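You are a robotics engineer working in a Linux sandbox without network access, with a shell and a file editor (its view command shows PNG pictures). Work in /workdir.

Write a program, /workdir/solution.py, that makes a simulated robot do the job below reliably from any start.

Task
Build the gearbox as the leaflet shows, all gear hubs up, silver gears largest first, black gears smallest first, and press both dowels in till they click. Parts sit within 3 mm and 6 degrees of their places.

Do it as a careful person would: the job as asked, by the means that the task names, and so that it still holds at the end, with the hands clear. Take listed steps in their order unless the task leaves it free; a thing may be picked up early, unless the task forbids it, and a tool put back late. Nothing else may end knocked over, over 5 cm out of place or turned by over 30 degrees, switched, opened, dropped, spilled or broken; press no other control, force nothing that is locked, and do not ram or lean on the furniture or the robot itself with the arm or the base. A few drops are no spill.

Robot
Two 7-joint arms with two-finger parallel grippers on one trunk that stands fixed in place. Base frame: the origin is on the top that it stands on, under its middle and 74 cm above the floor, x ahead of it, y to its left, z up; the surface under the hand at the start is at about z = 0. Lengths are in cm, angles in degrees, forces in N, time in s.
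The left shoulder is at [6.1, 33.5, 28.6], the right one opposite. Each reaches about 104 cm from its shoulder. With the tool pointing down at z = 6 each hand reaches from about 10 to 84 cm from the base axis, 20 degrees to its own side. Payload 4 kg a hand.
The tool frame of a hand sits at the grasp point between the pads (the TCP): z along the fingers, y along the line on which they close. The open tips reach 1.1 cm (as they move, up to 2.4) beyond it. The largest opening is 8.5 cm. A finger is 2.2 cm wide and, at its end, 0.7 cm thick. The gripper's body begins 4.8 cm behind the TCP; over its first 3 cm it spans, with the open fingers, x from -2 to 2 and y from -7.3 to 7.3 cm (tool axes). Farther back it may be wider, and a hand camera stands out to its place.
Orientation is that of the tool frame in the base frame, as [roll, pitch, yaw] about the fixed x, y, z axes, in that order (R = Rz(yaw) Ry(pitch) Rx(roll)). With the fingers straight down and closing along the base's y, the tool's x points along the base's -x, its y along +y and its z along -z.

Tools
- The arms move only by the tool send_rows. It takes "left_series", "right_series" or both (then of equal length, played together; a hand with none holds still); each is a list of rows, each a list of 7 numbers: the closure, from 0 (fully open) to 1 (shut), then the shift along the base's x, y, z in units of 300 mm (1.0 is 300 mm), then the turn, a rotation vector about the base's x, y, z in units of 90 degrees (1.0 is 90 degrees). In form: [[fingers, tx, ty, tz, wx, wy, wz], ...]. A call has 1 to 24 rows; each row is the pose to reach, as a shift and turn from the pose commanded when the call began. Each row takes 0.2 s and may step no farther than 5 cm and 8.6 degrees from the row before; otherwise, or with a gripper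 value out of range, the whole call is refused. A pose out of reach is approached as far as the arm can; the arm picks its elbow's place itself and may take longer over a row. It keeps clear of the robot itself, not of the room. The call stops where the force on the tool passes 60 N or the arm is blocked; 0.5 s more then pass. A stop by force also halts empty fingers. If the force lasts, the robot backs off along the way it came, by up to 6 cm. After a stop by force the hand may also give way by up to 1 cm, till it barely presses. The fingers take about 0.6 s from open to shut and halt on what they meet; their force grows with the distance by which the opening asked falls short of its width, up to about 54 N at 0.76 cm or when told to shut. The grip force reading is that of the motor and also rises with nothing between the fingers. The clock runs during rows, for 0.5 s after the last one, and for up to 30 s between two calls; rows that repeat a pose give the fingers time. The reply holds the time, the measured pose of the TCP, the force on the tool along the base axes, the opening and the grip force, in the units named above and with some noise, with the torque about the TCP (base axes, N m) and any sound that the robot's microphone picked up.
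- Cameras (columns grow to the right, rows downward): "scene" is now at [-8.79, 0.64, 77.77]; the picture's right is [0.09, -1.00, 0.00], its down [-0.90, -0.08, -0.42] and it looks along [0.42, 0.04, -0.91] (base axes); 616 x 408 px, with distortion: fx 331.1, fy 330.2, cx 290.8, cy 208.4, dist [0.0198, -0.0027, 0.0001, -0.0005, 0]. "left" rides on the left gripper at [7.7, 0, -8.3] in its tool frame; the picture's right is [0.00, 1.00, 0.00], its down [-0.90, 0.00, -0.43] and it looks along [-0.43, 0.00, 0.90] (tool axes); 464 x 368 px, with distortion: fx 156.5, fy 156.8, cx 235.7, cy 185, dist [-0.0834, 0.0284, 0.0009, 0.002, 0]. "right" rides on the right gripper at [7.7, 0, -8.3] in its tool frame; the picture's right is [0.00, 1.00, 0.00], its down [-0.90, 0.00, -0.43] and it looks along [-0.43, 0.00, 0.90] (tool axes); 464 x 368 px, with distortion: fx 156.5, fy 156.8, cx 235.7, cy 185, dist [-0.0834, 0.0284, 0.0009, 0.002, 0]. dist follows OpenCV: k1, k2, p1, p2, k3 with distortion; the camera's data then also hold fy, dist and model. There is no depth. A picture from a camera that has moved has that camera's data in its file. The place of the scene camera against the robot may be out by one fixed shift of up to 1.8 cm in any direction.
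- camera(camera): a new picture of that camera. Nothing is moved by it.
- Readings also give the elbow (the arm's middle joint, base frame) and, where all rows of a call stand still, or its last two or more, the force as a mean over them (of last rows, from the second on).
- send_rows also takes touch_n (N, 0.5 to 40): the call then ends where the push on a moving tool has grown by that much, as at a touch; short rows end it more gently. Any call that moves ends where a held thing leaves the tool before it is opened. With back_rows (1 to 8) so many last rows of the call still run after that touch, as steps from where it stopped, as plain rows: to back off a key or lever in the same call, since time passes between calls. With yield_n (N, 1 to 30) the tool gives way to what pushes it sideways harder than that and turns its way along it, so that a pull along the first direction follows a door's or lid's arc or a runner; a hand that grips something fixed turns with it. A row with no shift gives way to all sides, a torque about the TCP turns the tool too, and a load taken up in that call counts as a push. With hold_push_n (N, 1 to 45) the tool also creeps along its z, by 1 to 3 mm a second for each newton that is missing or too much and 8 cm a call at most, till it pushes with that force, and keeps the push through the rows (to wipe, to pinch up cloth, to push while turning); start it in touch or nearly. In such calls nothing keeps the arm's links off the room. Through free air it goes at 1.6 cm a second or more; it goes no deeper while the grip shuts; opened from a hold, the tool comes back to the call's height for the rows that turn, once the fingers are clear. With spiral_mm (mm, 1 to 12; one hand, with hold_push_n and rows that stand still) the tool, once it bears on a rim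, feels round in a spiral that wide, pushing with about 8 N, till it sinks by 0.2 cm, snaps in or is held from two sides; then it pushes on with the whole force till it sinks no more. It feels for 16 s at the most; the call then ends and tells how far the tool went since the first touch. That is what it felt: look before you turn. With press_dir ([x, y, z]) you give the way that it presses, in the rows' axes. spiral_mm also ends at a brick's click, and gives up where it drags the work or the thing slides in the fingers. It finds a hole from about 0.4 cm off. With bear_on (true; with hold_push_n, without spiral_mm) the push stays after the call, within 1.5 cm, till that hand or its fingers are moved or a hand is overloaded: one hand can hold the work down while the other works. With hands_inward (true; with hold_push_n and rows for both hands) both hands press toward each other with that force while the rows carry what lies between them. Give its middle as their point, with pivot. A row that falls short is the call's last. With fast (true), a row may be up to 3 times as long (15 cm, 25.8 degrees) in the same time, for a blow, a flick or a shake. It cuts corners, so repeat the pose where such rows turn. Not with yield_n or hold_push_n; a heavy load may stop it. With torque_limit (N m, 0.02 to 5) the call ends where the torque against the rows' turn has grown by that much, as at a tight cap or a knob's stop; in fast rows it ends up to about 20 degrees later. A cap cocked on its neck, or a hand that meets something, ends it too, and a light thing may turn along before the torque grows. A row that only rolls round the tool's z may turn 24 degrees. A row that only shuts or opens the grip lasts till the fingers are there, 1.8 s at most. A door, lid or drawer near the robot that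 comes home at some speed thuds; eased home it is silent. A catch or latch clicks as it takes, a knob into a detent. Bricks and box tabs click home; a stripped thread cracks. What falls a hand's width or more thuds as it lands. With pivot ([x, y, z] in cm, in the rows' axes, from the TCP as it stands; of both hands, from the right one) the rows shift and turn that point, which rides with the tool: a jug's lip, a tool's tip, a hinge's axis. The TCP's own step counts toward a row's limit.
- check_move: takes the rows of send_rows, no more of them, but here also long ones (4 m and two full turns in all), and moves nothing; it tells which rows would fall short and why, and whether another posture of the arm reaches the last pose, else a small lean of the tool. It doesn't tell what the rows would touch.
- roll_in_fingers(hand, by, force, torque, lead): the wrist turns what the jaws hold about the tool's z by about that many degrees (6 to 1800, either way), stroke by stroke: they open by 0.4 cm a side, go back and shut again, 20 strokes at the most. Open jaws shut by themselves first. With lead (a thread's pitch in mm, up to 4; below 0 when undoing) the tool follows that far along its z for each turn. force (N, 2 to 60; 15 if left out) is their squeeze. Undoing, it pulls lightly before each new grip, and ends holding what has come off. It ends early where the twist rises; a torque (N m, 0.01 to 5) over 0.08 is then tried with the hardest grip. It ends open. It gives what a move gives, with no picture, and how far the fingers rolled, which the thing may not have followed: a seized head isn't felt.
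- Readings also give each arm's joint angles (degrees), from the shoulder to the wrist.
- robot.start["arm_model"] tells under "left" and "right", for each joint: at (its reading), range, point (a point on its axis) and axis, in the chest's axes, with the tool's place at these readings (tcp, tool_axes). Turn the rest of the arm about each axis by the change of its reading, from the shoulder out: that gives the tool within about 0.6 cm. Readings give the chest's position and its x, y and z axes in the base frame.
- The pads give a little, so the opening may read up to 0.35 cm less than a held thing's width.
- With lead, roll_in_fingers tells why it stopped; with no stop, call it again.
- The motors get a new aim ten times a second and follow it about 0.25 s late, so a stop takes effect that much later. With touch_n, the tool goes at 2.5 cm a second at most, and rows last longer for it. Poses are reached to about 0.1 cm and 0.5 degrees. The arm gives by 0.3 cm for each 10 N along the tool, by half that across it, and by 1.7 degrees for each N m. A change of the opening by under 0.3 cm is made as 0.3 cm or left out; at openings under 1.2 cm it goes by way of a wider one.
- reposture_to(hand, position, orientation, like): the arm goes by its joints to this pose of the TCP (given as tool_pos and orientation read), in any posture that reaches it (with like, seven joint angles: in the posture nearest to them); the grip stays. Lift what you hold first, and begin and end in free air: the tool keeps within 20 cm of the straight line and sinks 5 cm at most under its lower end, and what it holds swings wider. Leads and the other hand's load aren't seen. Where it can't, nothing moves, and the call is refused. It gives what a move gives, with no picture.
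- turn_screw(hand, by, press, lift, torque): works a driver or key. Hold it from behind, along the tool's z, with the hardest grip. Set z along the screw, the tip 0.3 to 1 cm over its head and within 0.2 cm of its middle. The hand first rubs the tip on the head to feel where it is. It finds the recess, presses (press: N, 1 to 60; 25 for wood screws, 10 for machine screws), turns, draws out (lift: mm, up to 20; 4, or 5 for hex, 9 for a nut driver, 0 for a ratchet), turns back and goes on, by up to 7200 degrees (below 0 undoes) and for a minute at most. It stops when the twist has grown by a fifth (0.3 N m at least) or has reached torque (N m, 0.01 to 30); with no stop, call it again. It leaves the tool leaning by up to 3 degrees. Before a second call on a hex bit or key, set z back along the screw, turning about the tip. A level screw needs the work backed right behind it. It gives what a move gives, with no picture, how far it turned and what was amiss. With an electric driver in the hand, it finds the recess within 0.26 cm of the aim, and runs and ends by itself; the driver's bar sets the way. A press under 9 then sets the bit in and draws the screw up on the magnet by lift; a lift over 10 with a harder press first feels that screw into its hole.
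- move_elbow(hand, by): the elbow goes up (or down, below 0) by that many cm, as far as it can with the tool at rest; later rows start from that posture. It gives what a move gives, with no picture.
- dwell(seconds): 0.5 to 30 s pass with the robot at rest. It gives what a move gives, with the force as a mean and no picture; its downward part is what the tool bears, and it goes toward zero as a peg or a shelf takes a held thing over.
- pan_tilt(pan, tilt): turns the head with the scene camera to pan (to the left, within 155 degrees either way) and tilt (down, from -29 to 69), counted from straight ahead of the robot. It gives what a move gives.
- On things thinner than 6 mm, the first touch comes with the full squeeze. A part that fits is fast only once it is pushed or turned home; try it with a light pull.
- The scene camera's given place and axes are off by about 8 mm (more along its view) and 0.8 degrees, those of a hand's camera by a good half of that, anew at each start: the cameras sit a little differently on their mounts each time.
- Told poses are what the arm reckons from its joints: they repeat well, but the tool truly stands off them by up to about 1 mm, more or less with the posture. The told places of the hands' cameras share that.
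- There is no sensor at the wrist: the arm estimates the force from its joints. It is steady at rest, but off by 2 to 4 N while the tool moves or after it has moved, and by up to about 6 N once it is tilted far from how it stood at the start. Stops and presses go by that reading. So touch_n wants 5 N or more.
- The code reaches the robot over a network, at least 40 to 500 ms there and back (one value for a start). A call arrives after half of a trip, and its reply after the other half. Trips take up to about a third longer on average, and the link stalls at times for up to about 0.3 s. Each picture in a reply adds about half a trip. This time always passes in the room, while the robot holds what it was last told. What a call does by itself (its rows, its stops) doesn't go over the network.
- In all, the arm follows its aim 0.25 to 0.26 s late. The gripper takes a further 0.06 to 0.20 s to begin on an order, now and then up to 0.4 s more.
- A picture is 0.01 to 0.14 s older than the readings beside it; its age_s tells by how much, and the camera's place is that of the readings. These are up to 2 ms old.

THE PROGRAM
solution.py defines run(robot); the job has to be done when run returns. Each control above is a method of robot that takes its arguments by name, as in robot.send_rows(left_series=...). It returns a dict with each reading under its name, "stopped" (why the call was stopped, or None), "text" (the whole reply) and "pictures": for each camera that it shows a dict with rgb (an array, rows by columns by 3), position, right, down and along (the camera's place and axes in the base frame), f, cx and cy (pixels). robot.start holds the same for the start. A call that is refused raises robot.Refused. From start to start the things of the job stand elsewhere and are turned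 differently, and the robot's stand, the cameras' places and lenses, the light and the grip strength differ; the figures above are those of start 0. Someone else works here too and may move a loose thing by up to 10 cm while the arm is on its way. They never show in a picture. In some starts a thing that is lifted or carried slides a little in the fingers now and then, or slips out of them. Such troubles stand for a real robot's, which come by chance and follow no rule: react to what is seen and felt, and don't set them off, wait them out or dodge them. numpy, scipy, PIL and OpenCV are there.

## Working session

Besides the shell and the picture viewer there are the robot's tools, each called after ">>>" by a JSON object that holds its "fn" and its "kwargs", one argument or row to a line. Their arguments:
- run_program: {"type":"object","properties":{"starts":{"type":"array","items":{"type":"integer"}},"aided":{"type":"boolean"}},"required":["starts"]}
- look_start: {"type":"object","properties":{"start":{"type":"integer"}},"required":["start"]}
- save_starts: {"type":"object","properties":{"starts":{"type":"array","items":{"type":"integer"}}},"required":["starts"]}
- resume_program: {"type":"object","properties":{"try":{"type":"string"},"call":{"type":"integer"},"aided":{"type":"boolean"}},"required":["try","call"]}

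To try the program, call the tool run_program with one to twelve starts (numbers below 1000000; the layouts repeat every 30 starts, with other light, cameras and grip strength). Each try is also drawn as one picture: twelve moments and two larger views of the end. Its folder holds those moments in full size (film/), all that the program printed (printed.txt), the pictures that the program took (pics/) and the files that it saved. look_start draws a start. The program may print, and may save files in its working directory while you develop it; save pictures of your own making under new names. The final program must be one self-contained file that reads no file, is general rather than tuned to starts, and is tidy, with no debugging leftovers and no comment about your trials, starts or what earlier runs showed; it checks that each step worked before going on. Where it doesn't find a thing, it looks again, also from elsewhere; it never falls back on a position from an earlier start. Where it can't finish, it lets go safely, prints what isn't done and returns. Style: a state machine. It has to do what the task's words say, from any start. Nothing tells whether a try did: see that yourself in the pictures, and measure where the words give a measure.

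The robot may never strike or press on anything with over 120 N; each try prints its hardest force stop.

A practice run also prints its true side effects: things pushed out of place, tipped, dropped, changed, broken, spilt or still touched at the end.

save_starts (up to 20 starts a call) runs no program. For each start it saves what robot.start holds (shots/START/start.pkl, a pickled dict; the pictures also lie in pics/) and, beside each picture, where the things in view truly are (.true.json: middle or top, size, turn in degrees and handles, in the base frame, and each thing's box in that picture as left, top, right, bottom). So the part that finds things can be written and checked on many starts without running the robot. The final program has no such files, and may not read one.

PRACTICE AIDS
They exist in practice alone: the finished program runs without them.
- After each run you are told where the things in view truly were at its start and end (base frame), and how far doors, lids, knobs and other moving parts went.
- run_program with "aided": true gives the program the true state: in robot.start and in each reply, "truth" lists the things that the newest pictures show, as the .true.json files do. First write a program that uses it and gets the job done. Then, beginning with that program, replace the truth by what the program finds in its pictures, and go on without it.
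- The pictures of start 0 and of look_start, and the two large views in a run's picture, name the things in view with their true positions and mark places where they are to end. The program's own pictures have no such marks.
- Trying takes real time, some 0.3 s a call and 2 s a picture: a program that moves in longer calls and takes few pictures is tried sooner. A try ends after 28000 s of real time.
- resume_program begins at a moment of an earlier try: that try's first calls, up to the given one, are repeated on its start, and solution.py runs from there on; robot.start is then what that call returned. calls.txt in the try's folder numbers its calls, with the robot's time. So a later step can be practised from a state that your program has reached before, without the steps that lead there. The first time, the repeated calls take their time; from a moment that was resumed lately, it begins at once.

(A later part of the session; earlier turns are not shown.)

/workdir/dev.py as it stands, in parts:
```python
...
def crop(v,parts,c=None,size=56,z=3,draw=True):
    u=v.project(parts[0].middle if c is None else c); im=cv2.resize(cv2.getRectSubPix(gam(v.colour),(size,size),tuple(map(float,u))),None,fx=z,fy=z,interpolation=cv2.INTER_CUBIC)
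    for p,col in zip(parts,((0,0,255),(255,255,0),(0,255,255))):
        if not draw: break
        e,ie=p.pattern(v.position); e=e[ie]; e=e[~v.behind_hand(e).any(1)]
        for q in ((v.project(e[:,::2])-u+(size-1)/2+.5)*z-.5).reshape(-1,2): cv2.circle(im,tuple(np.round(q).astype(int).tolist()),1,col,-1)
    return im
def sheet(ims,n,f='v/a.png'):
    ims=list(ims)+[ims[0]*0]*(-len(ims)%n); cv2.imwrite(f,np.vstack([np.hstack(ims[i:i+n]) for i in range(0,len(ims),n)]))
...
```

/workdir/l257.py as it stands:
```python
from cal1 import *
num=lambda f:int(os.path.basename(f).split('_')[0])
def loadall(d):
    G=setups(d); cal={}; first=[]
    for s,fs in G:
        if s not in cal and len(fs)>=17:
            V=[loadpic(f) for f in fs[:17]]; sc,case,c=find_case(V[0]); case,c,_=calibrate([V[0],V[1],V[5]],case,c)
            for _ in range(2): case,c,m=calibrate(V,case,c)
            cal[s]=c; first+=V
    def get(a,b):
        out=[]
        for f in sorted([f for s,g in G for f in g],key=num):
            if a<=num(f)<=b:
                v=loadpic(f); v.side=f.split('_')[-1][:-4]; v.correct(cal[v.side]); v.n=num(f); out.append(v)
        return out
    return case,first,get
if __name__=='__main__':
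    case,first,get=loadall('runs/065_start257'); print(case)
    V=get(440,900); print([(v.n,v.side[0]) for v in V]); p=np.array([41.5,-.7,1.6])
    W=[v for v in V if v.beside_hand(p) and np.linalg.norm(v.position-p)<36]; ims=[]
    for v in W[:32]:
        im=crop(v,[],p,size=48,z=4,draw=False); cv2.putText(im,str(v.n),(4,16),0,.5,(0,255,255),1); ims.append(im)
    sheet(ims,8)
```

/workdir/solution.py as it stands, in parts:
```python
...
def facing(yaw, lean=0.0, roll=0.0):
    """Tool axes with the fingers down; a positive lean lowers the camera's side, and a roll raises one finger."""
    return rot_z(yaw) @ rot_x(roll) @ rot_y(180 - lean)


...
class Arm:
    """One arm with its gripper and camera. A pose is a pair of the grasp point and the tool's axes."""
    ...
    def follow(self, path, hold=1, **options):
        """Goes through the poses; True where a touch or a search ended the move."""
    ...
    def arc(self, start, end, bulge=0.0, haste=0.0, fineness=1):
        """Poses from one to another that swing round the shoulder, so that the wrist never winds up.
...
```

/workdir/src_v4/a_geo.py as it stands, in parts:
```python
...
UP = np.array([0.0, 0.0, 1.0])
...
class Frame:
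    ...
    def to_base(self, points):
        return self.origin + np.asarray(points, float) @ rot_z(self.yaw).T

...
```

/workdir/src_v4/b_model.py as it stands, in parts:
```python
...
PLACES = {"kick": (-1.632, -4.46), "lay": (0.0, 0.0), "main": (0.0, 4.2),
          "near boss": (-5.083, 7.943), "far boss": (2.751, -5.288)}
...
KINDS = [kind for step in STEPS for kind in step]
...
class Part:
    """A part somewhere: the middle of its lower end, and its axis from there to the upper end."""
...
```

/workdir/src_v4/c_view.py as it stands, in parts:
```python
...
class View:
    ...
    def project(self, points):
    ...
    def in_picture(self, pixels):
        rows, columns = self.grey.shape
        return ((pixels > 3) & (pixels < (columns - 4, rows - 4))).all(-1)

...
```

View /workdir/runs/067_start259/film.png

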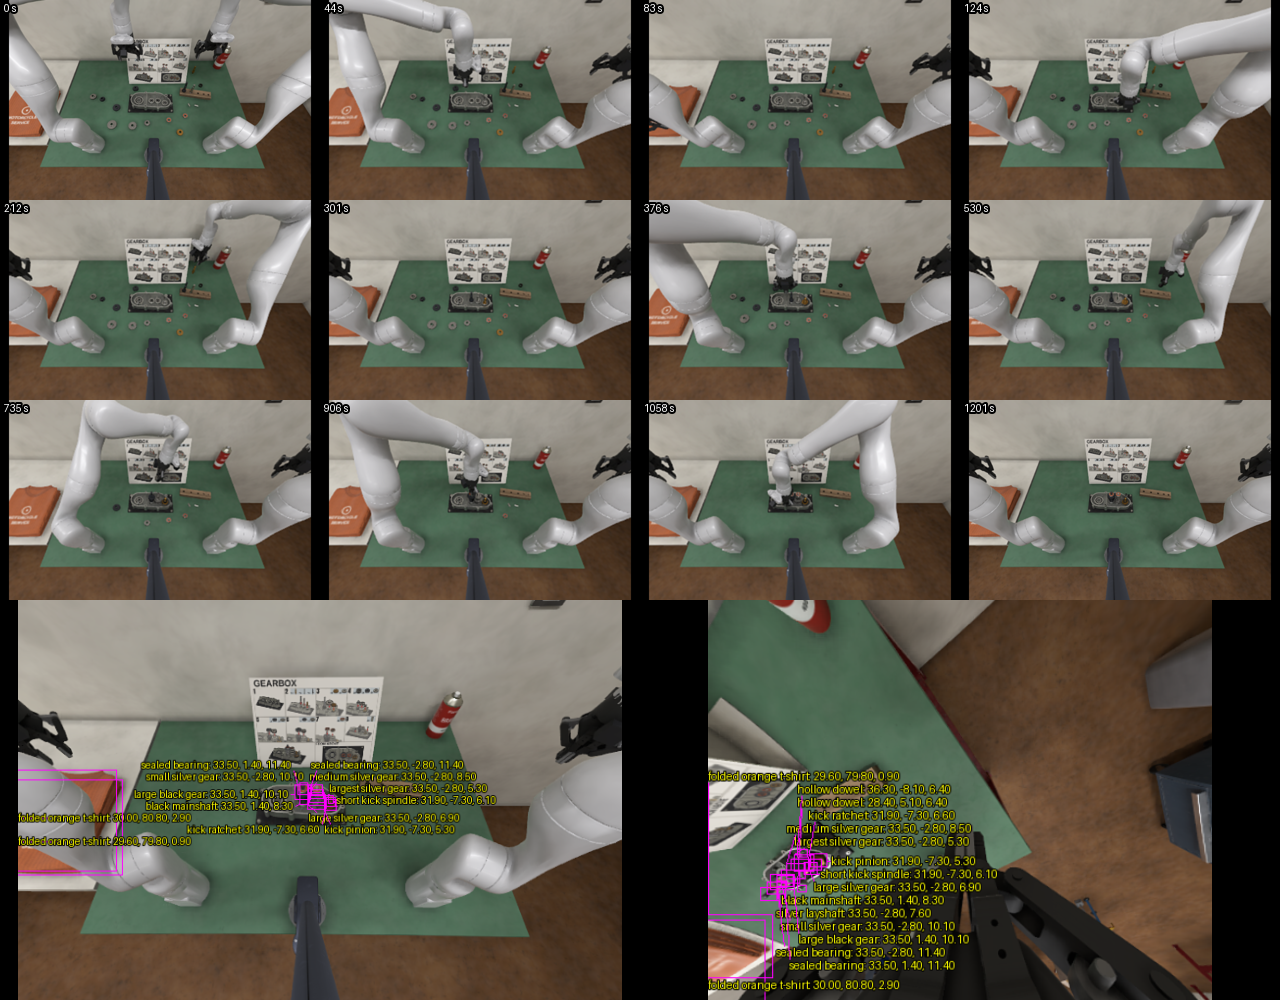

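View /workdir/v/a.png

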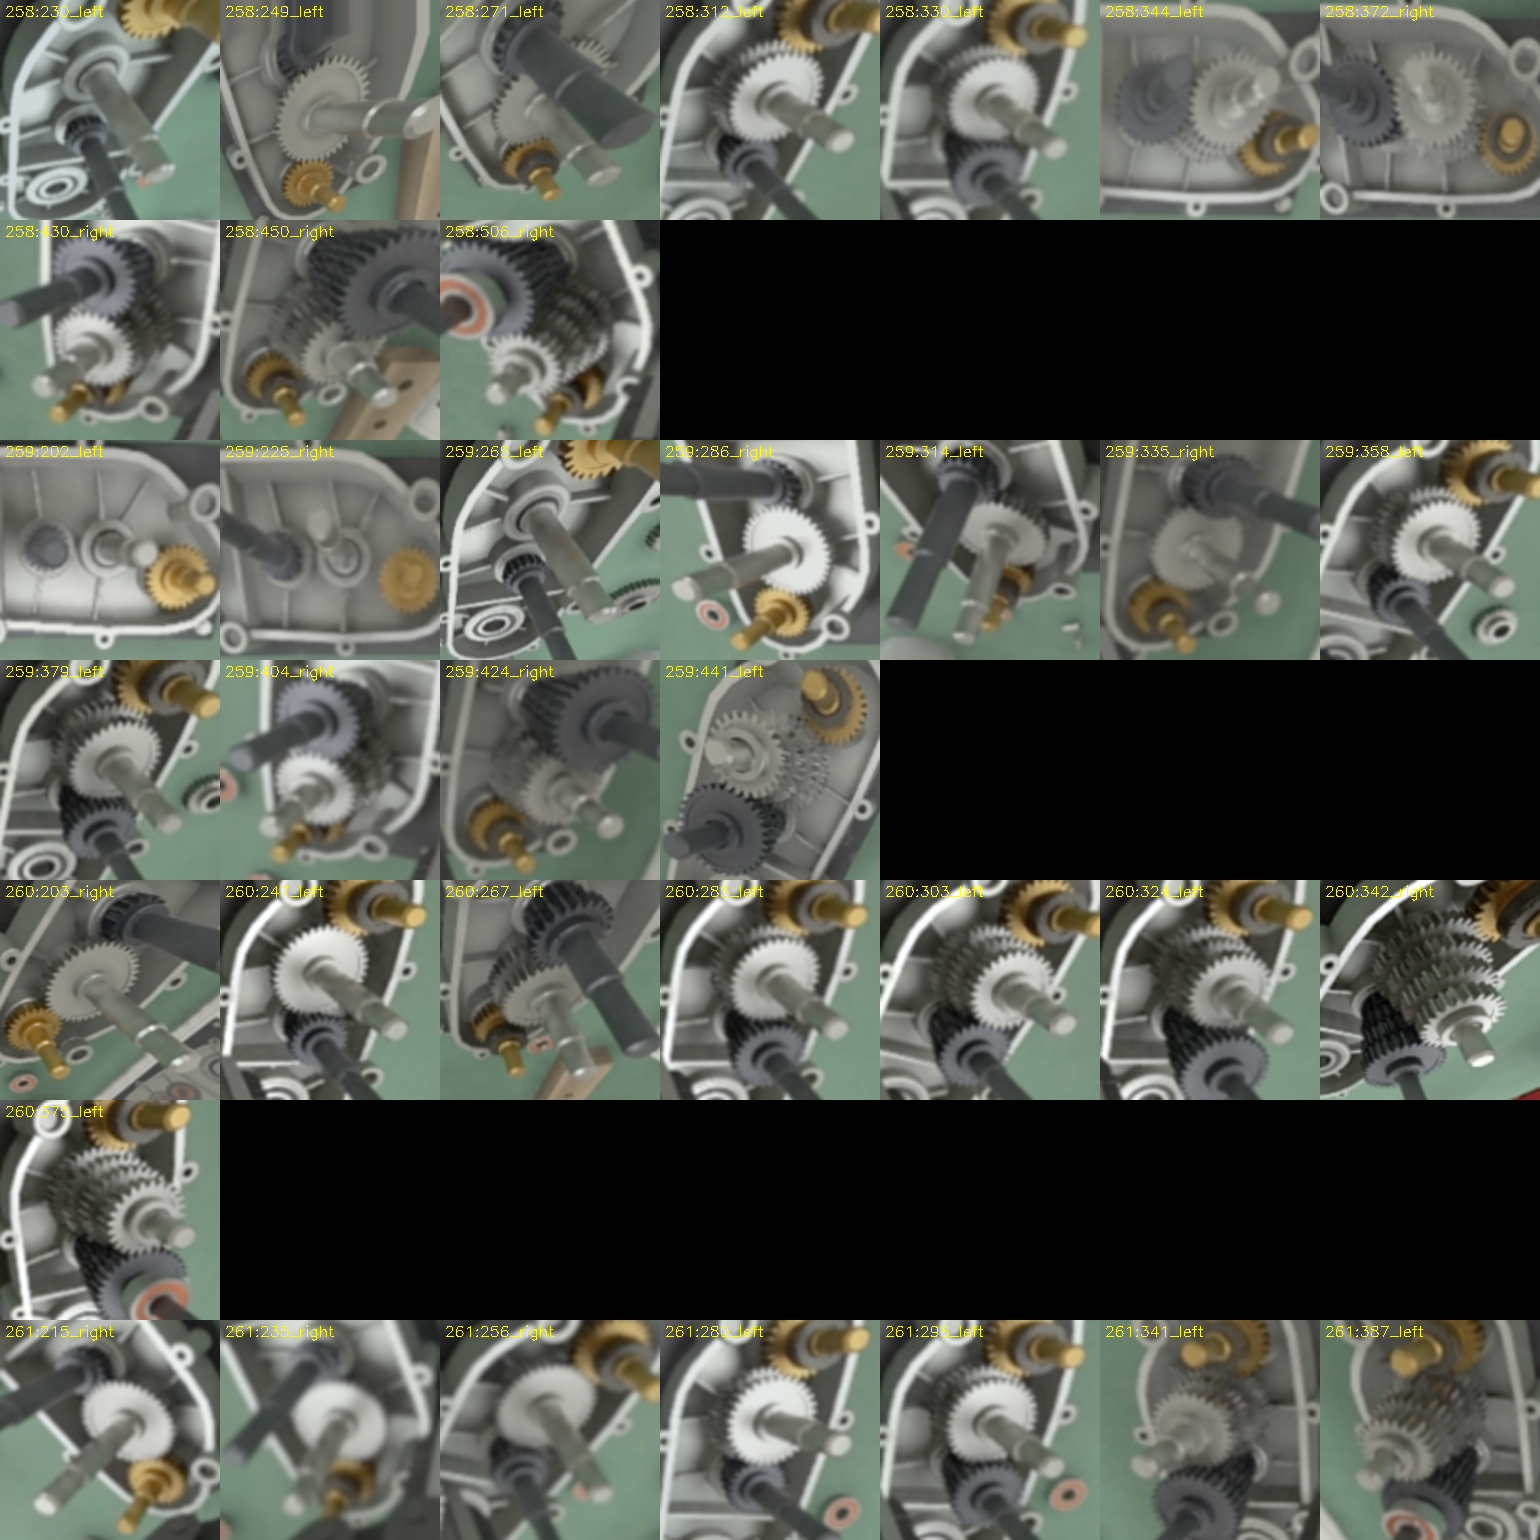

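>>> {"fn": "run_program", "kwargs": {
  "starts": [262,263,264,265]
}}

```text
start 262: the program ran to its end; ended at 1804 s after 814 calls; force stops 0; side effects: none; picture: runs/068_start262/film.png
truly, at the start (base frame, cm): black mainshaft middle [40.8, -19.2, 6.7], turned -93.0 degrees; silver layshaft middle [40.5, -24.2, 6.0], turned -93.0 degrees; short kick spindle middle [33.4, -25.4, 3.8], turned 154.0 degrees; largest silver gear middle [28.7, 30.7, 0.8], turned 14.0 degrees; large silver gear middle [33.9, 22.7, 0.8], turned 106.0 degrees; medium silver gear middle [17.5, 35.5, 0.8], turned 169.0 degrees; small silver gear middle [40.5, 43.7, 0.8], turned 83.0 degrees; small black gear middle [44.5, -6.9, 0.8], turned 68.0 degrees; medium black gear middle [45.4, 17.8, 0.8], turned -52.0 degrees; large black gear middle [41.8, 29.9, 0.8], turned -73.0 degrees; kick pinion middle [45.5, 4.7, 0.8], turned 63.0 degrees; kick ratchet middle [22.9, -29.7, 0.5], turned 134.0 degrees; sealed bearing middle [51.9, -41.2, 0.5], turned -160.0 degrees; sealed bearing middle [40.3, -46.8, 0.5], turned 105.0 degrees; hollow dowel middle [47.6, -1.4, 0.6], turned 126.0 degrees; hollow dowel middle [51.7, -13.2, 0.6], turned 80.0 degrees
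truly, at the end (base frame, cm): black mainshaft middle [33.5, 1.4, 8.3], turned -18.0 degrees; silver layshaft middle [33.5, -2.8, 7.6], turned -33.0 degrees; short kick spindle middle [31.9, -7.2, 6.1], turned 79.0 degrees; largest silver gear middle [33.5, -2.8, 5.3], turned -79.0 degrees; large silver gear middle [33.5, -2.8, 6.9], turned 151.0 degrees; medium silver gear middle [33.5, -2.8, 8.5], turned 49.0 degrees; small silver gear middle [33.5, -2.8, 10.1], turned 8.0 degrees; small black gear middle [33.5, 1.4, 6.9], turned -142.0 degrees; medium black gear middle [33.5, 1.4, 8.5], turned -6.0 degrees; large black gear middle [33.5, 1.4, 10.1], turned -43.0 degrees; kick pinion middle [31.9, -7.2, 5.3], turned 138.0 degrees; kick ratchet middle [31.9, -7.2, 6.6], turned 134.0 degrees; sealed bearing middle [33.5, 1.4, 11.4], turned 5.0 degrees; sealed bearing middle [33.5, -2.8, 11.4], turned -120.0 degrees; hollow dowel middle [28.4, 5.2, 6.4], turned 150.0 degrees; hollow dowel middle [36.3, -8.1, 6.4], turned -6.0 degrees
INSERT short kick spindle: it slipped out of the fingers
INSERT largest silver gear: it slipped out of the fingers
PICK medium black gear: it is not where it was seen
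INSERT hollow dowel: it slipped out of the fingers
The gearbox is built.

start 263: the program ran to its end; ended at 1442 s after 709 calls; force stops 0; side effects: none; picture: runs/068_start263/film.png
truly, at the start (base frame, cm): black mainshaft middle [31.0, -14.1, 6.7], turned -57.0 degrees; silver layshaft middle [33.7, -18.3, 6.0], turned -57.0 degrees; short kick spindle middle [21.9, -27.1, 3.8], turned -88.0 degrees; largest silver gear middle [12.3, 9.2, 0.8], turned -123.0 degrees; large silver gear middle [38.5, 39.7, 0.8], turned -120.0 degrees; medium silver gear middle [41.7, 7.0, 0.8], turned -16.0 degrees; small black gear middle [49.2, 43.2, 0.8], turned 165.0 degrees; medium black gear middle [21.0, 29.1, 0.8], turned 3.0 degrees; large black gear middle [27.3, 39.6, 0.8], turned -88.0 degrees; kick pinion middle [19.8, -17.3, 0.8], turned 55.0 degrees; kick ratchet middle [43.8, -4.5, 0.5], turned -179.0 degrees; sealed bearing middle [35.1, -36.9, 0.5], turned -147.0 degrees; sealed bearing middle [21.2, -34.4, 0.5], turned -43.0 degrees; hollow dowel middle [29.8, -6.2, 1.4], turned -95.0 degrees; hollow dowel middle [14.2, -26.6, 0.6], turned 53.0 degrees; leaflet middle [58.4, 6.0, 13.3], turned -90.0 degrees
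truly, at the end (base frame, cm): black mainshaft middle [28.5, 6.4, 8.3], turned 63.0 degrees; silver layshaft middle [28.5, 2.2, 7.6], turned -42.0 degrees; short kick spindle middle [26.9, -2.2, 6.1], turned 14.0 degrees; largest silver gear middle [28.5, 2.2, 5.3], turned -168.0 degrees; large silver gear middle [28.5, 2.2, 6.9], turned 135.0 degrees; medium silver gear middle [28.5, 2.2, 8.5], turned -76.0 degrees; small silver gear middle [28.5, 2.2, 10.1], turned -169.0 degrees; large black gear middle [28.5, 6.4, 10.1], turned 164.0 degrees; kick pinion middle [26.9, -2.2, 5.3], turned 55.0 degrees; kick ratchet middle [26.9, -2.2, 6.6], turned -179.0 degrees; sealed bearing middle [28.5, 2.2, 11.4], turned -72.0 degrees; sealed bearing middle [28.5, 6.4, 11.4], turned -164.0 degrees; hollow dowel middle [31.2, -3.1, 6.4], turned -38.0 degrees; folded orange t-shirt middle [25.0, 85.8, 2.9], turned -89.0 degrees; light switch rocker middle [68.5, -60.0, 45.3], turned to 7.0 degrees (shut -7.0, open 7.0); folded orange t-shirt middle [24.6, 84.8, 0.9], turned -91.0 degrees
truly, parts that move: light switch rocker turns from -7 (shut) to 7 (open) degrees: 7 at the start, 7 to 7 on the way, 7 at the end
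INSERT short kick spindle: it slipped out of the fingers
INSERT large black gear: it slipped out of the fingers
The gearbox is built.

start 264: the program ran to its end; ended at 1056 s after 480 calls; force stops 0; side effects: none; picture: runs/068_start264/film.png
truly, at the start (base frame, cm): black mainshaft middle [45.0, -15.2, 6.7], turned -92.0 degrees; silver layshaft middle [44.8, -20.2, 6.0], turned -92.0 degrees; short kick spindle middle [28.8, -23.0, 3.8], turned -75.0 degrees; largest silver gear middle [12.8, 4.4, 0.8], turned 24.0 degrees; large silver gear middle [46.4, 21.6, 0.8], turned 154.0 degrees; medium silver gear middle [22.1, 23.4, 0.8], turned -20.0 degrees; small silver gear middle [20.4, 6.4, 0.8], turned -70.0 degrees; small black gear middle [49.4, 34.5, 0.8], turned 23.0 degrees; medium black gear middle [31.0, 35.2, 0.8], turned -173.0 degrees; large black gear middle [45.2, 45.2, 0.8], turned 45.0 degrees; kick pinion middle [47.7, -38.6, 0.8], turned 94.0 degrees; kick ratchet middle [16.6, -6.8, 0.5], turned -64.0 degrees; sealed bearing middle [46.5, -5.9, 0.5], turned -54.0 degrees; sealed bearing middle [32.2, -33.1, 0.5], turned 124.0 degrees; hollow dowel middle [25.8, -31.8, 0.6], turned -68.0 degrees; hollow dowel middle [25.3, -37.6, 0.6], turned 81.0 degrees
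truly, at the end (base frame, cm): black mainshaft middle [33.5, 1.4, 8.3], turned -33.0 degrees; silver layshaft middle [33.5, -2.8, 7.6], turned -107.0 degrees; short kick spindle middle [31.9, -7.3, 6.1], turned -60.0 degrees; largest silver gear middle [33.5, -2.8, 5.3], turned -51.0 degrees; large silver gear middle [33.5, -2.8, 6.9], turned 48.0 degrees; medium silver gear middle [33.5, -2.8, 8.5], turned 130.0 degrees; small silver gear middle [33.5, -2.8, 10.1], turned 51.0 degrees; small black gear middle [33.5, 1.4, 6.9], turned 52.0 degrees; medium black gear middle [33.5, 1.4, 8.5], turned 113.0 degrees; large black gear middle [33.5, 1.4, 10.1], turned -45.0 degrees; kick pinion middle [31.9, -7.2, 5.3], turned -132.0 degrees; kick ratchet middle [31.9, -7.3, 6.6], turned -19.0 degrees; sealed bearing middle [33.5, 1.4, 11.4], turned 96.0 degrees; sealed bearing middle [33.5, -2.8, 11.4], turned -146.0 degrees; hollow dowel middle [28.4, 5.1, 6.4], turned -150.0 degrees; hollow dowel middle [36.2, -8.1, 6.4], turned 151.0 degrees
The gearbox is built.

start 265: the program ran to its end; ended at 1637 s after 757 calls; force stops 0; side effects: none; picture: runs/068_start265/film.png
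truly, at the start (base frame, cm): black mainshaft middle [43.4, -25.0, 6.7], turned -113.0 degrees; silver layshaft middle [41.5, -29.6, 6.0], turned -113.0 degrees; short kick spindle middle [27.9, -29.3, 3.8], turned 178.0 degrees; largest silver gear middle [16.2, 36.4, 0.8], turned -90.0 degrees; large silver gear middle [33.8, 28.3, 0.8], turned 173.0 degrees; medium silver gear middle [53.3, 45.2, 0.8], turned -52.0 degrees; small silver gear middle [14.6, 23.6, 0.8], turned -121.0 degrees; small black gear middle [20.4, 29.9, 0.8], turned -114.0 degrees; medium black gear middle [34.0, 35.3, 0.8], turned -172.0 degrees; large black gear middle [47.6, 32.4, 0.8], turned -29.0 degrees; kick pinion middle [26.8, -15.9, 0.8], turned 13.0 degrees; kick ratchet middle [39.5, -18.0, 0.5], turned -68.0 degrees; sealed bearing middle [46.8, 0.9, 0.5], turned -57.0 degrees; sealed bearing middle [13.9, -19.9, 0.5], turned 35.0 degrees; hollow dowel middle [12.6, -20.5, 1.6], turned -135.0 degrees; hollow dowel middle [50.6, -30.8, 0.6], turned -148.0 degrees
truly, at the end (base frame, cm): black mainshaft middle [33.5, 1.4, 8.3], turned -37.0 degrees; silver layshaft middle [33.5, -2.8, 7.6], turned -53.0 degrees; short kick spindle middle [31.9, -7.3, 6.1], turned -150.0 degrees; largest silver gear middle [33.5, -2.8, 5.3], turned 151.0 degrees; large silver gear middle [33.5, -2.8, 6.9], turned -138.0 degrees; medium silver gear middle [33.5, -2.8, 8.5], turned -98.0 degrees; small silver gear middle [33.5, -2.8, 10.1], turned 12.0 degrees; small black gear middle [33.5, 1.4, 6.9], turned -52.0 degrees; medium black gear middle [33.5, 1.4, 8.5], turned 84.0 degrees; large black gear middle [33.5, 1.4, 10.1], turned -117.0 degrees; kick pinion middle [31.9, -7.2,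 5.3], turned 148.0 degrees; kick ratchet middle [31.9, -7.2, 6.6], turned -8.0 degrees; sealed bearing middle [33.5, 1.4, 11.4], turned -56.0 degrees; sealed bearing middle [33.5, -2.8, 11.4], turned -100.0 degrees; hollow dowel middle [28.4, 5.1, 6.4], turned -151.0 degrees; hollow dowel middle [36.2, -8.1, 6.4], turned -146.0 degrees
INSERT kick pinion: it slipped out of the fingers
INSERT hollow dowel: it slipped out of the fingers
HAND_OVER hollow dowel: it slipped out of the fingers
The gearbox is built.
```

```bash
cd /workdir; cmp solution.py final_v4.py && echo same; ls runs/068_start263 runs/068_start263/film; tail -60 runs/068_start263/calls.txt | tr '\n' ';'; ls runs/068_start263/pics/*.png | xargs -n1 basename | sort -n | tail -12
```

```text
same
runs/068_start263:
calls.txt
film
film.png
pics
printed.txt
solution.py

runs/068_start263/film:
00_0s.png
01_49s.png
02_86s.png
03_146s.png
04_240s.png
05_349s.png
06_486s.png
07_673s.png
08_878s.png
09_1082s.png
10_1266s.png
11_1442s.png
650 1325.8 s send_rows;651 1329.4 s send_rows;652 1329.5 s camera;653 1330.7 s send_rows;654 1332.5 s send_rows;655 1333.9 s send_rows;656 1337.8 s send_rows;657 1339.7 s send_rows;658 1341.1 s send_rows;659 1342.1 s send_rows;660 1343.6 s send_rows;661 1347.8 s send_rows;662 1347.9 s camera;663 1349.1 s send_rows;664 1351.0 s send_rows;665 1352.6 s send_rows;666 1355.2 s send_rows;667 1360.5 s send_rows;668 1360.6 s camera;669 1366.3 s send_rows;670 1367.9 s send_rows;671 1368.9 s send_rows;672 1370.1 s send_rows;673 1372.1 s send_rows;674 1373.7 s send_rows;675 1375.3 s send_rows;676 1376.5 s send_rows;677 1382.0 s send_rows;678 1384.8 s send_rows;679 1388.7 s send_rows;680 1390.7 s send_rows;681 1392.2 s send_rows;682 1393.2 s send_rows;683 1394.9 s send_rows;684 1398.3 s send_rows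;685 1398.4 s camera;686 1399.5 s send_rows;687 1401.3 s send_rows;688 1402.9 s send_rows;689 1408.5 s send_rows;690 1409.5 s send_rows;691 1409.6 s camera;692 1411.4 s move_elbow;693 1414.0 s send_rows;694 1415.7 s send_rows;695 1417.2 s send_rows;696 1419.0 s send_rows;697 1420.0 s send_rows;698 1421.6 s send_rows;699 1423.8 s send_rows;700 1425.7 s send_rows;701 1426.9 s send_rows;702 1428.1 s send_rows;703 1429.3 s send_rows;704 1430.5 s send_rows;705 1431.7 s send_rows;706 1432.9 s send_rows;707 1433.9 s send_rows;708 1439.3 s send_rows;709 1441.7 s send_rows;608_right.png
614_right.png
647_left.png
657_left.png
664_left.png
683_right.png
688_right.png
708_left.png
719_left.png
725_left.png
742_right.png
749_right.png
```

View /workdir/runs/068_start263/film.png

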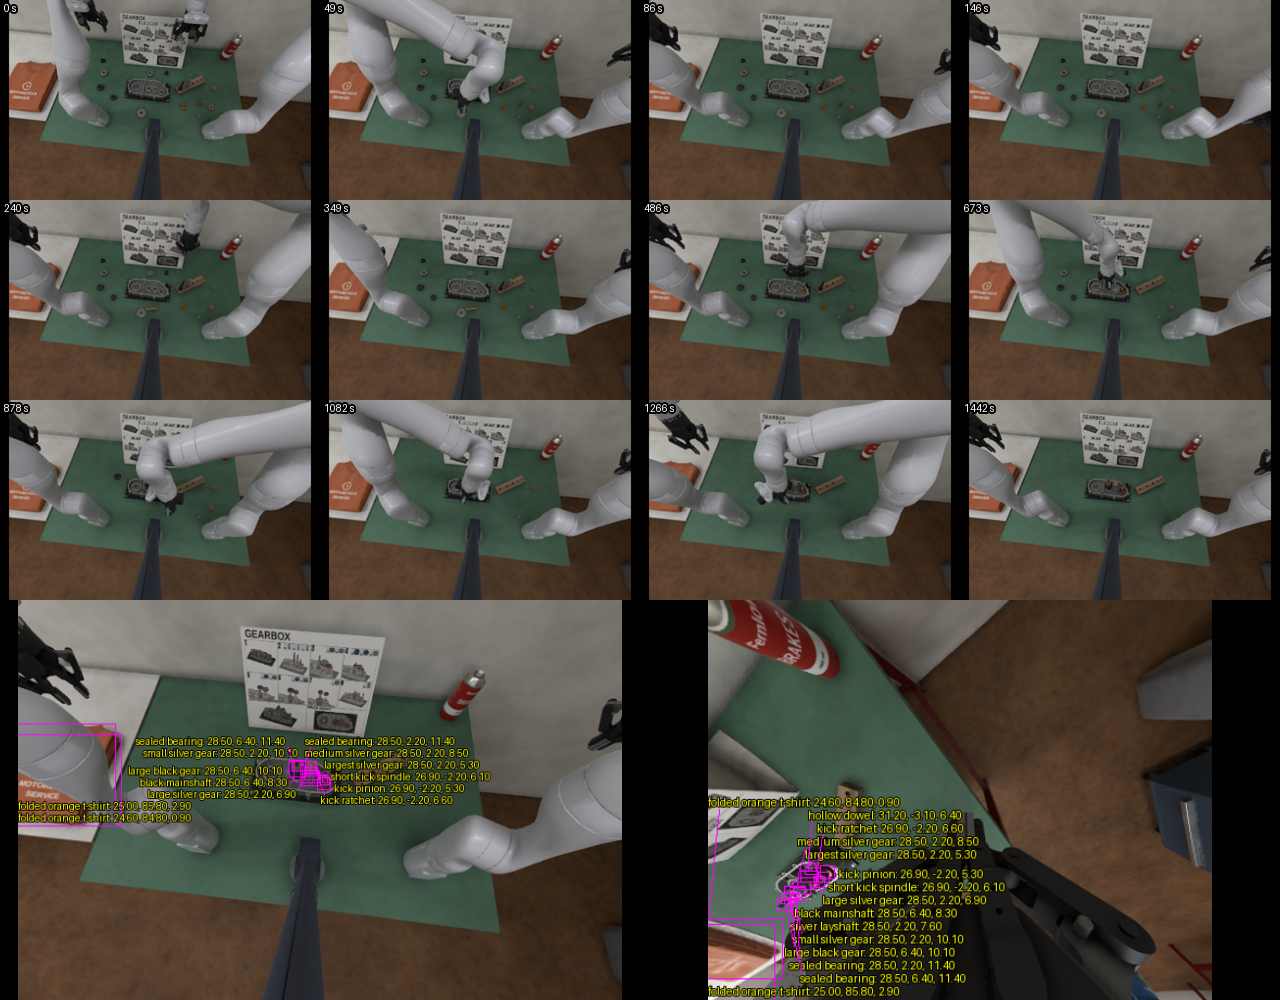

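```bash
cd /workdir && cat > c263.py <<'E'
from l257 import *
case,first,get=loadall('runs/068_start263'); print(case)
V=get(640,900); ims=[]
for k in [k for k in KINDS if k.form=='dowel']:
    p=Part(k,case.to_base((*PLACES[k.place],k.seated)),UP); print(k.place,p.middle,k.length,k.entry)
    row=[]
    for v in V:
        u=v.project(p.middle)
        ok=v.in_picture(u); print(' ',v.n,v.side,ok,np.linalg.norm(v.position-p.middle).round(1))
        if ok and np.linalg.norm(v.position-p.middle)<36:
            im=crop(v,[p],size=36,z=6,draw=False); cv2.putText(im,k.place[:4]+str(v.n),(4,16),0,.5,(0,255,255),1); row.append(im)
    ims+=row+[row[0]*0]*(-len(row)%7)
sheet(ims,7)
E
python c263.py
```

```text
Frame(origin=array([28.45,  2.3 ,  0.  ]), yaw=np.float64(0.06884226532252746))
near boss [23.36 10.24  6.4 ] 2.4 6.2
  647 left False 40.7
  657 left True 25.1
  664 left False 6.7
  683 right True 19.6
  688 right True 19.9
  708 left True 28.6
  719 left False 20.8
  725 left False 20.3
  742 right True 30.1
  749 right False 20.1
far boss [31.2  -2.98  6.4 ] 2.4 6.2
  647 left False 28.9
  657 left False 19.4
  664 left False 21.2
  683 right True 29.7
  688 right True 30.6
  708 left True 14.9
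  719 left False 11.1
  725 left False 12.7
  742 right True 20.4
  749 right True 16.0
```

View /workdir/v/a.png

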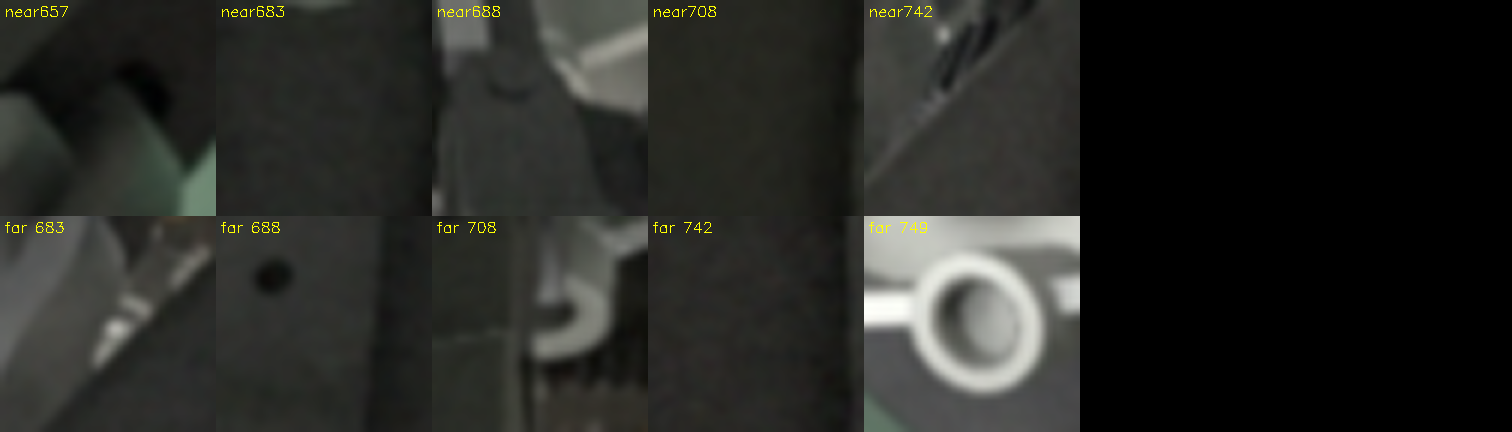

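>>> {"fn": "run_program", "kwargs": {
  "starts": [266,267,268,269]
}}

```text
start 266: the program ran to its end; ended at 1078 s after 493 calls; force stops 0; side effects: none; picture: runs/069_start266/film.png
truly, at the start (base frame, cm): black mainshaft middle [42.9, -21.0, 6.7], turned -76.0 degrees; silver layshaft middle [44.1, -25.9, 6.0], turned -76.0 degrees; short kick spindle middle [37.8, -9.8, 4.6], turned 148.0 degrees; largest silver gear middle [53.8, 38.1, 0.8], turned 134.0 degrees; large silver gear middle [46.5, 14.4, 0.8], turned -100.0 degrees; medium silver gear middle [44.5, 27.1, 0.8], turned 15.0 degrees; small silver gear middle [22.0, 0.9, 0.8], turned -138.0 degrees; small black gear middle [10.3, 1.5, 0.8], turned -152.0 degrees; medium black gear middle [34.4, 38.9, 0.8], turned 89.0 degrees; large black gear middle [21.9, 32.8, 0.8], turned 100.0 degrees; kick pinion middle [26.3, -31.0, 0.8], turned -96.0 degrees; kick ratchet middle [45.4, -2.3, 0.5], turned -134.0 degrees; sealed bearing middle [19.9, -9.0, 0.5], turned 111.0 degrees; sealed bearing middle [10.4, -10.1, 0.5], turned 165.0 degrees; hollow dowel middle [23.5, -6.6, 0.6], turned 16.0 degrees; hollow dowel middle [47.0, -43.4, 0.6], turned -28.0 degrees
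truly, at the end (base frame, cm): black mainshaft middle [33.5, 1.4, 8.3], turned -1.0 degrees; silver layshaft middle [33.5, -2.8, 7.6], turned -76.0 degrees; short kick spindle middle [31.9, -7.3, 6.1], turned 164.0 degrees; largest silver gear middle [33.5, -2.8, 5.3], turned 134.0 degrees; large silver gear middle [33.5, -2.8, 6.9], turned -145.0 degrees; medium silver gear middle [33.5, -2.8, 8.5], turned 59.0 degrees; small silver gear middle [33.5, -2.8, 10.1], turned 133.0 degrees; small black gear middle [33.5, 1.4, 6.9], turned -62.0 degrees; medium black gear middle [33.5, 1.4, 8.5], turned -1.0 degrees; large black gear middle [33.5, 1.4, 10.1], turned -169.0 degrees; kick pinion middle [31.9, -7.3, 5.3], turned 40.0 degrees; kick ratchet middle [31.9, -7.2, 6.6], turned -73.0 degrees; sealed bearing middle [33.5, 1.4, 11.4], turned 111.0 degrees; sealed bearing middle [33.5, -2.8, 11.4], turned -105.0 degrees; hollow dowel middle [28.4, 5.2, 6.4], turned -150.0 degrees; hollow dowel middle [36.2, -8.1, 6.4], turned -121.0 degrees
The gearbox is built.

start 267: the program ran to its end; ended at 1161 s after 491 calls; force stops 0; side effects: none; picture: runs/069_start267/film.png
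truly, at the start (base frame, cm): black mainshaft middle [41.8, -22.6, 6.7], turned -87.0 degrees; silver layshaft middle [42.0, -27.6, 6.0], turned -87.0 degrees; short kick spindle middle [48.5, -20.3, 3.8], turned 148.0 degrees; largest silver gear middle [17.5, -9.5, 0.8], turned -81.0 degrees; large silver gear middle [46.5, 13.3, 0.8], turned 36.0 degrees; medium silver gear middle [38.0, 25.7, 0.8], turned -122.0 degrees; small silver gear middle [30.7, 24.8, 0.8], turned -51.0 degrees; small black gear middle [48.3, 4.4, 0.8], turned 10.0 degrees; medium black gear middle [17.2, 13.7, 0.8], turned 26.0 degrees; large black gear middle [61.8, 33.0, 0.8], turned 174.0 degrees; kick pinion middle [56.8, -29.6, 0.8], turned 12.0 degrees; kick ratchet middle [23.1, -32.3, 0.5], turned 73.0 degrees; sealed bearing middle [47.9, -4.1, 0.5], turned -178.0 degrees; sealed bearing middle [41.7, -50.6, 0.5], turned 13.0 degrees; hollow dowel middle [26.5, -16.2, 0.6], turned -176.0 degrees; hollow dowel middle [27.9, -33.9, 0.6], turned -100.0 degrees
truly, at the end (base frame, cm): black mainshaft middle [33.5, 1.4, 8.3], turned -13.0 degrees; silver layshaft middle [33.5, -2.8, 7.6], turned -11.0 degrees; short kick spindle middle [31.9, -7.3, 6.1], turned 132.0 degrees; largest silver gear middle [33.5, -2.8, 5.3], turned -155.0 degrees; large silver gear middle [33.5, -2.8, 6.9], turned -9.0 degrees; medium silver gear middle [33.5, -2.8, 8.5], turned -2.0 degrees; small silver gear middle [33.5, -2.8, 10.1], turned 70.0 degrees; small black gear middle [33.5, 1.4, 6.9], turned 25.0 degrees; medium black gear middle [33.5, 1.4, 8.5], turned -49.0 degrees; large black gear middle [33.5, 1.4, 10.1], turned 9.0 degrees; kick pinion middle [31.9, -7.3, 5.3], turned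 114.0 degrees; kick ratchet middle [31.9, -7.2, 6.6], turned -93.0 degrees; sealed bearing middle [33.5, 1.4, 11.4], turned -119.0 degrees; sealed bearing middle [33.5, -2.8, 11.4], turned 58.0 degrees; hollow dowel middle [28.4, 5.2, 6.4], turned -16.0 degrees; hollow dowel middle [36.2, -8.1, 6.4], turned -154.0 degrees
The gearbox is built.

start 268: the program ran to its end; ended at 1475 s after 735 calls; force stops 0; side effects: none; picture: runs/069_start268/film.png
truly, at the start (base frame, cm): black mainshaft middle [44.4, -32.3, 6.7], turned -107.0 degrees; silver layshaft middle [42.9, -37.1, 6.0], turned -107.0 degrees; short kick spindle middle [18.5, -36.7, 3.8], turned 157.0 degrees; largest silver gear middle [58.9, 19.4, 0.8], turned -70.0 degrees; large silver gear middle [15.3, -3.6, 0.8], turned 19.0 degrees; medium silver gear middle [35.8, 12.2, 0.8], turned -10.0 degrees; small silver gear middle [44.2, 22.2, 0.8], turned 145.0 degrees; small black gear middle [45.6, 7.8, 0.8], turned -70.0 degrees; medium black gear middle [28.6, 15.1, 0.8], turned -132.0 degrees; large black gear middle [17.5, 28.6, 0.8], turned -171.0 degrees; kick pinion middle [25.1, -27.7, 0.8], turned -31.0 degrees; kick ratchet middle [27.9, -42.7, 0.5], turned 96.0 degrees; sealed bearing middle [16.8, -19.1, 0.5], turned 100.0 degrees; sealed bearing middle [46.8, -4.8, 0.5], turned -56.0 degrees; hollow dowel middle [33.0, -22.2, 1.4], turned -72.0 degrees; hollow dowel middle [51.2, -17.6, 0.6], turned 73.0 degrees
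truly, at the end (base frame, cm): black mainshaft middle [33.5, -8.6, 8.3], turned 13.0 degrees; silver layshaft middle [33.5, -12.8, 7.6], turned -137.0 degrees; short kick spindle middle [31.9, -17.2, 6.1], turned 142.0 degrees; largest silver gear middle [33.5, -12.8, 5.3], turned 35.0 degrees; large silver gear middle [33.5, -12.8, 6.9], turned 97.0 degrees; medium silver gear middle [33.5, -12.8, 8.5], turned 34.0 degrees; small silver gear middle [33.5, -12.8, 10.1], turned -171.0 degrees; medium black gear middle [33.5, -8.6, 8.5], turned -42.0 degrees; large black gear middle [33.5, -8.6, 10.1], turned -81.0 degrees; kick pinion middle [31.8, -17.3, 5.3], turned -177.0 degrees; kick ratchet middle [31.9, -17.2, 6.6], turned -174.0 degrees; sealed bearing middle [33.5, -8.6, 11.4], turned -20.0 degrees; sealed bearing middle [33.5, -12.8, 11.4], turned 48.0 degrees; hollow dowel middle [36.3, -18.1, 6.4], turned -179.0 degrees; hollow dowel middle [28.4, -4.9, 6.4], turned -13.0 degrees; folded orange t-shirt middle [30.0, 70.8, 2.9], turned -89.0 degrees
PICK kick pinion: it is not where it was seen
SET_ASIDE hollow dowel: it slipped out of the fingers
HAND_OVER hollow dowel: it slipped out of the fingers
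The gearbox is built.

start 269: the program ran to its end; ended at 939 s after 483 calls; force stops 0; side effects: none; picture: runs/069_start269/film.png
truly, at the start (base frame, cm): black mainshaft middle [39.8, -18.9, 6.7], turned -89.0 degrees; silver layshaft middle [39.9, -23.9, 6.0], turned -89.0 degrees; short kick spindle middle [25.1, -27.0, 3.8], turned -55.0 degrees; largest silver gear middle [20.0, 11.5, 0.8], turned 156.0 degrees; large silver gear middle [8.3, 15.3, 0.8], turned -55.0 degrees; medium silver gear middle [43.8, 32.7, 0.8], turned 38.0 degrees; small silver gear middle [49.2, 43.3, 0.8], turned 9.0 degrees; small black gear middle [32.2, 22.3, 0.8], turned -168.0 degrees; medium black gear middle [35.6, 40.6, 0.8], turned -78.0 degrees; large black gear middle [25.1, 39.7, 0.8], turned 21.0 degrees; kick pinion middle [18.1, -11.3, 0.8], turned -38.0 degrees; kick ratchet middle [56.0, -20.4, 0.5], turned 122.0 degrees; sealed bearing middle [27.7, -18.0, 0.5], turned 168.0 degrees; sealed bearing middle [31.2, -25.3, 0.5], turned -102.0 degrees; hollow dowel middle [34.8, -11.9, 1.4], turned -77.0 degrees; hollow dowel middle [41.3, -42.1, 0.6], turned -19.0 degrees
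truly, at the end (base frame, cm): black mainshaft middle [33.5, 1.4, 8.3], turned -15.0 degrees; silver layshaft middle [33.5, -2.8, 7.6], turned -89.0 degrees; short kick spindle middle [31.9, -7.3, 6.1], turned -99.0 degrees; largest silver gear middle [33.5, -2.8, 5.3], turned 156.0 degrees; large silver gear middle [33.5, -2.8, 6.9], turned -116.0 degrees; medium silver gear middle [33.5, -2.8, 8.5], turned 68.0 degrees; small silver gear middle [33.5, -2.8, 10.1], turned -66.0 degrees; medium black gear middle [33.5, 1.4, 8.5], turned -169.0 degrees; large black gear middle [33.5, 1.4, 10.1], turned 65.0 degrees; kick pinion middle [31.9, -7.2, 5.3], turned 157.0 degrees; kick ratchet middle [31.9, -7.3, 6.6], turned 77.0 degrees; sealed bearing middle [33.5, 1.4, 11.4], turned 167.0 degrees; sealed bearing middle [33.5, -2.8, 11.4], turned -27.0 degrees; hollow dowel middle [36.3, -8.1, 6.4], turned 53.0 degrees; hollow dowel middle [28.4, 5.1, 6.4], turned 60.0 degrees; folded orange t-shirt middle [30.0, 80.8, 2.9], turned -89.0 degrees
The gearbox is built.
```

```bash
cd /workdir && cp final_v4.py solution.py && cat >> solution.py <<'E'


def run(robot):
    arms = [Arm(robot, "left"), Arm(robot, "right")]
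    arms[0].other, arms[1].other = arms[::-1]
    arm = arms[0]
    for at, yaw in (((20, 11, 22), 180), ((21, 13, 17), 130)):
        arm.follow(arm.arc(arm.aim, (np.array(at, float), facing(yaw))), hold=3)
        reply = robot.camera(camera="left")
        for thing in reply.get("truth", []):
            if "dowel" in thing["name"] or "black" in thing["name"]:
                print(thing)
E
python -m py_compile solution.py && echo ok
(python hubs2.py runs/068_start262 runs/068_start263 runs/068_start264 runs/068_start265 && cp v/a.png v/hubs_068.png && python hubs2.py runs/069_start266 runs/069_start267 runs/069_start268 runs/069_start269 && cp v/a.png v/hubs_069.png) 2>&1 | tail -3
```

```text
ok
```

>>> {"fn": "resume_program", "kwargs": {
  "try": "068_start263",
  "call": 709,
  "aided": true
}}

```text
start 263: the program ran to its end; ended at 1451 s after 4 calls; force stops 0; side effects: none; picture: runs/070_start263/film.png
truly, at the start (base frame, cm): black mainshaft middle [31.0, -14.1, 6.7], turned -57.0 degrees; silver layshaft middle [33.7, -18.3, 6.0], turned -57.0 degrees; short kick spindle middle [21.9, -27.1, 3.8], turned -88.0 degrees; largest silver gear middle [12.3, 9.2, 0.8], turned -123.0 degrees; large silver gear middle [38.5, 39.7, 0.8], turned -120.0 degrees; medium silver gear middle [41.7, 7.0, 0.8], turned -16.0 degrees; small black gear middle [49.2, 43.2, 0.8], turned 165.0 degrees; medium black gear middle [21.0, 29.1, 0.8], turned 3.0 degrees; large black gear middle [27.3, 39.6, 0.8], turned -88.0 degrees; kick pinion middle [19.8, -17.3, 0.8], turned 55.0 degrees; kick ratchet middle [43.8, -4.5, 0.5], turned -179.0 degrees; sealed bearing middle [35.1, -36.9, 0.5], turned -147.0 degrees; sealed bearing middle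 [21.2, -34.4, 0.5], turned -43.0 degrees; hollow dowel middle [29.8, -6.2, 1.4], turned -95.0 degrees; hollow dowel middle [14.2, -26.6, 0.6], turned 53.0 degrees; leaflet middle [58.4, 6.0, 13.3], turned -90.0 degrees
truly, at the end (base frame, cm): black mainshaft middle [28.5, 6.4, 8.3], turned 63.0 degrees; silver layshaft middle [28.5, 2.2, 7.6], turned -42.0 degrees; short kick spindle middle [26.9, -2.2, 6.1], turned 14.0 degrees; largest silver gear middle [28.5, 2.2, 5.3], turned -168.0 degrees; large silver gear middle [28.5, 2.2, 6.9], turned 135.0 degrees; medium silver gear middle [28.5, 2.2, 8.5], turned -76.0 degrees; small silver gear middle [28.5, 2.2, 10.1], turned -169.0 degrees; large black gear middle [28.5, 6.4, 10.1], turned 164.0 degrees; kick pinion middle [26.9, -2.2, 5.3], turned 55.0 degrees; kick ratchet middle [26.9, -2.2, 6.6], turned -179.0 degrees; sealed bearing middle [28.5, 2.2, 11.4], turned -72.0 degrees; sealed bearing middle [28.5, 6.4, 11.4], turned -164.0 degrees; hollow dowel middle [31.2, -3.1, 6.4], turned -38.0 degrees; hollow dowel middle [23.4, 10.1, 6.4], turned -7.0 degrees; leaflet middle [58.4, 6.0, 13.3], turned -90.0 degrees; drilled wooden block middle [35.3, -20.9, 1.3], turned -57.0 degrees
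{'name': 'black mainshaft', 'centre': [28.5, 6.4, 8.3], 'size': [2.6, 2.6, 11.9], 'yaw': 63.0, 'tilt': 0, 'foot_top_z': [2.3, 14.2]}
{'name': 'small black gear', 'centre': [28.5, 6.4, 6.9], 'size': [3.3, 3.3, 1.6], 'yaw': 170.0, 'tilt': 0, 'foot_top_z': [6.1, 7.7]}
{'name': 'medium black gear', 'centre': [28.5, 6.4, 8.5], 'size': [4.0, 4.0, 1.6], 'yaw': 123.0, 'tilt': 0, 'foot_top_z': [7.7, 9.3]}
{'name': 'large black gear', 'centre': [28.5, 6.4, 10.1], 'size': [4.7, 4.7, 1.6], 'yaw': 164.0, 'tilt': 0, 'foot_top_z': [9.3, 10.9]}
{'name': 'hollow dowel', 'centre': [31.2, -3.1, 6.4], 'size': [1.2, 1.2, 2.4], 'yaw': -38.0, 'tilt': 179, 'foot_top_z': [5.2, 7.7]}
{'name': 'hollow dowel', 'centre': [23.4, 10.1, 6.4], 'size': [1.2, 1.2, 2.4], 'yaw': -7.0, 'tilt': 179, 'foot_top_z': [5.2, 7.7]}
{'name': 'black mainshaft', 'centre': [28.5, 6.4, 8.3], 'size': [2.6, 2.6, 11.9], 'yaw': 63.0, 'tilt': 0, 'foot_top_z': [2.3, 14.2]}
{'name': 'small black gear', 'centre': [28.5, 6.4, 6.9], 'size': [3.3, 3.3, 1.6], 'yaw': 170.0, 'tilt': 0, 'foot_top_z': [6.1, 7.7]}
{'name': 'medium black gear', 'centre': [28.5, 6.4, 8.5], 'size': [4.0, 4.0, 1.6], 'yaw': 123.0, 'tilt': 0, 'foot_top_z': [7.7, 9.3]}
{'name': 'large black gear', 'centre': [28.5, 6.4, 10.1], 'size': [4.7, 4.7, 1.6], 'yaw': 164.0, 'tilt': 0, 'foot_top_z': [9.3, 10.9]}
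{'name': 'hollow dowel', 'centre': [31.2, -3.1, 6.4], 'size': [1.2, 1.2, 2.4], 'yaw': -38.0, 'tilt': 179, 'foot_top_z': [5.2, 7.7]}
{'name': 'hollow dowel', 'centre': [23.4, 10.1, 6.4], 'size': [1.2, 1.2, 2.4], 'yaw': -7.0, 'tilt': 179, 'foot_top_z': [5.2, 7.7]}
```

```bash
cd /workdir && cp final_v4.py solution.py && cmp solution.py runs/069_start269/solution.py && echo "final program restored"
```

```text
final program restored
```

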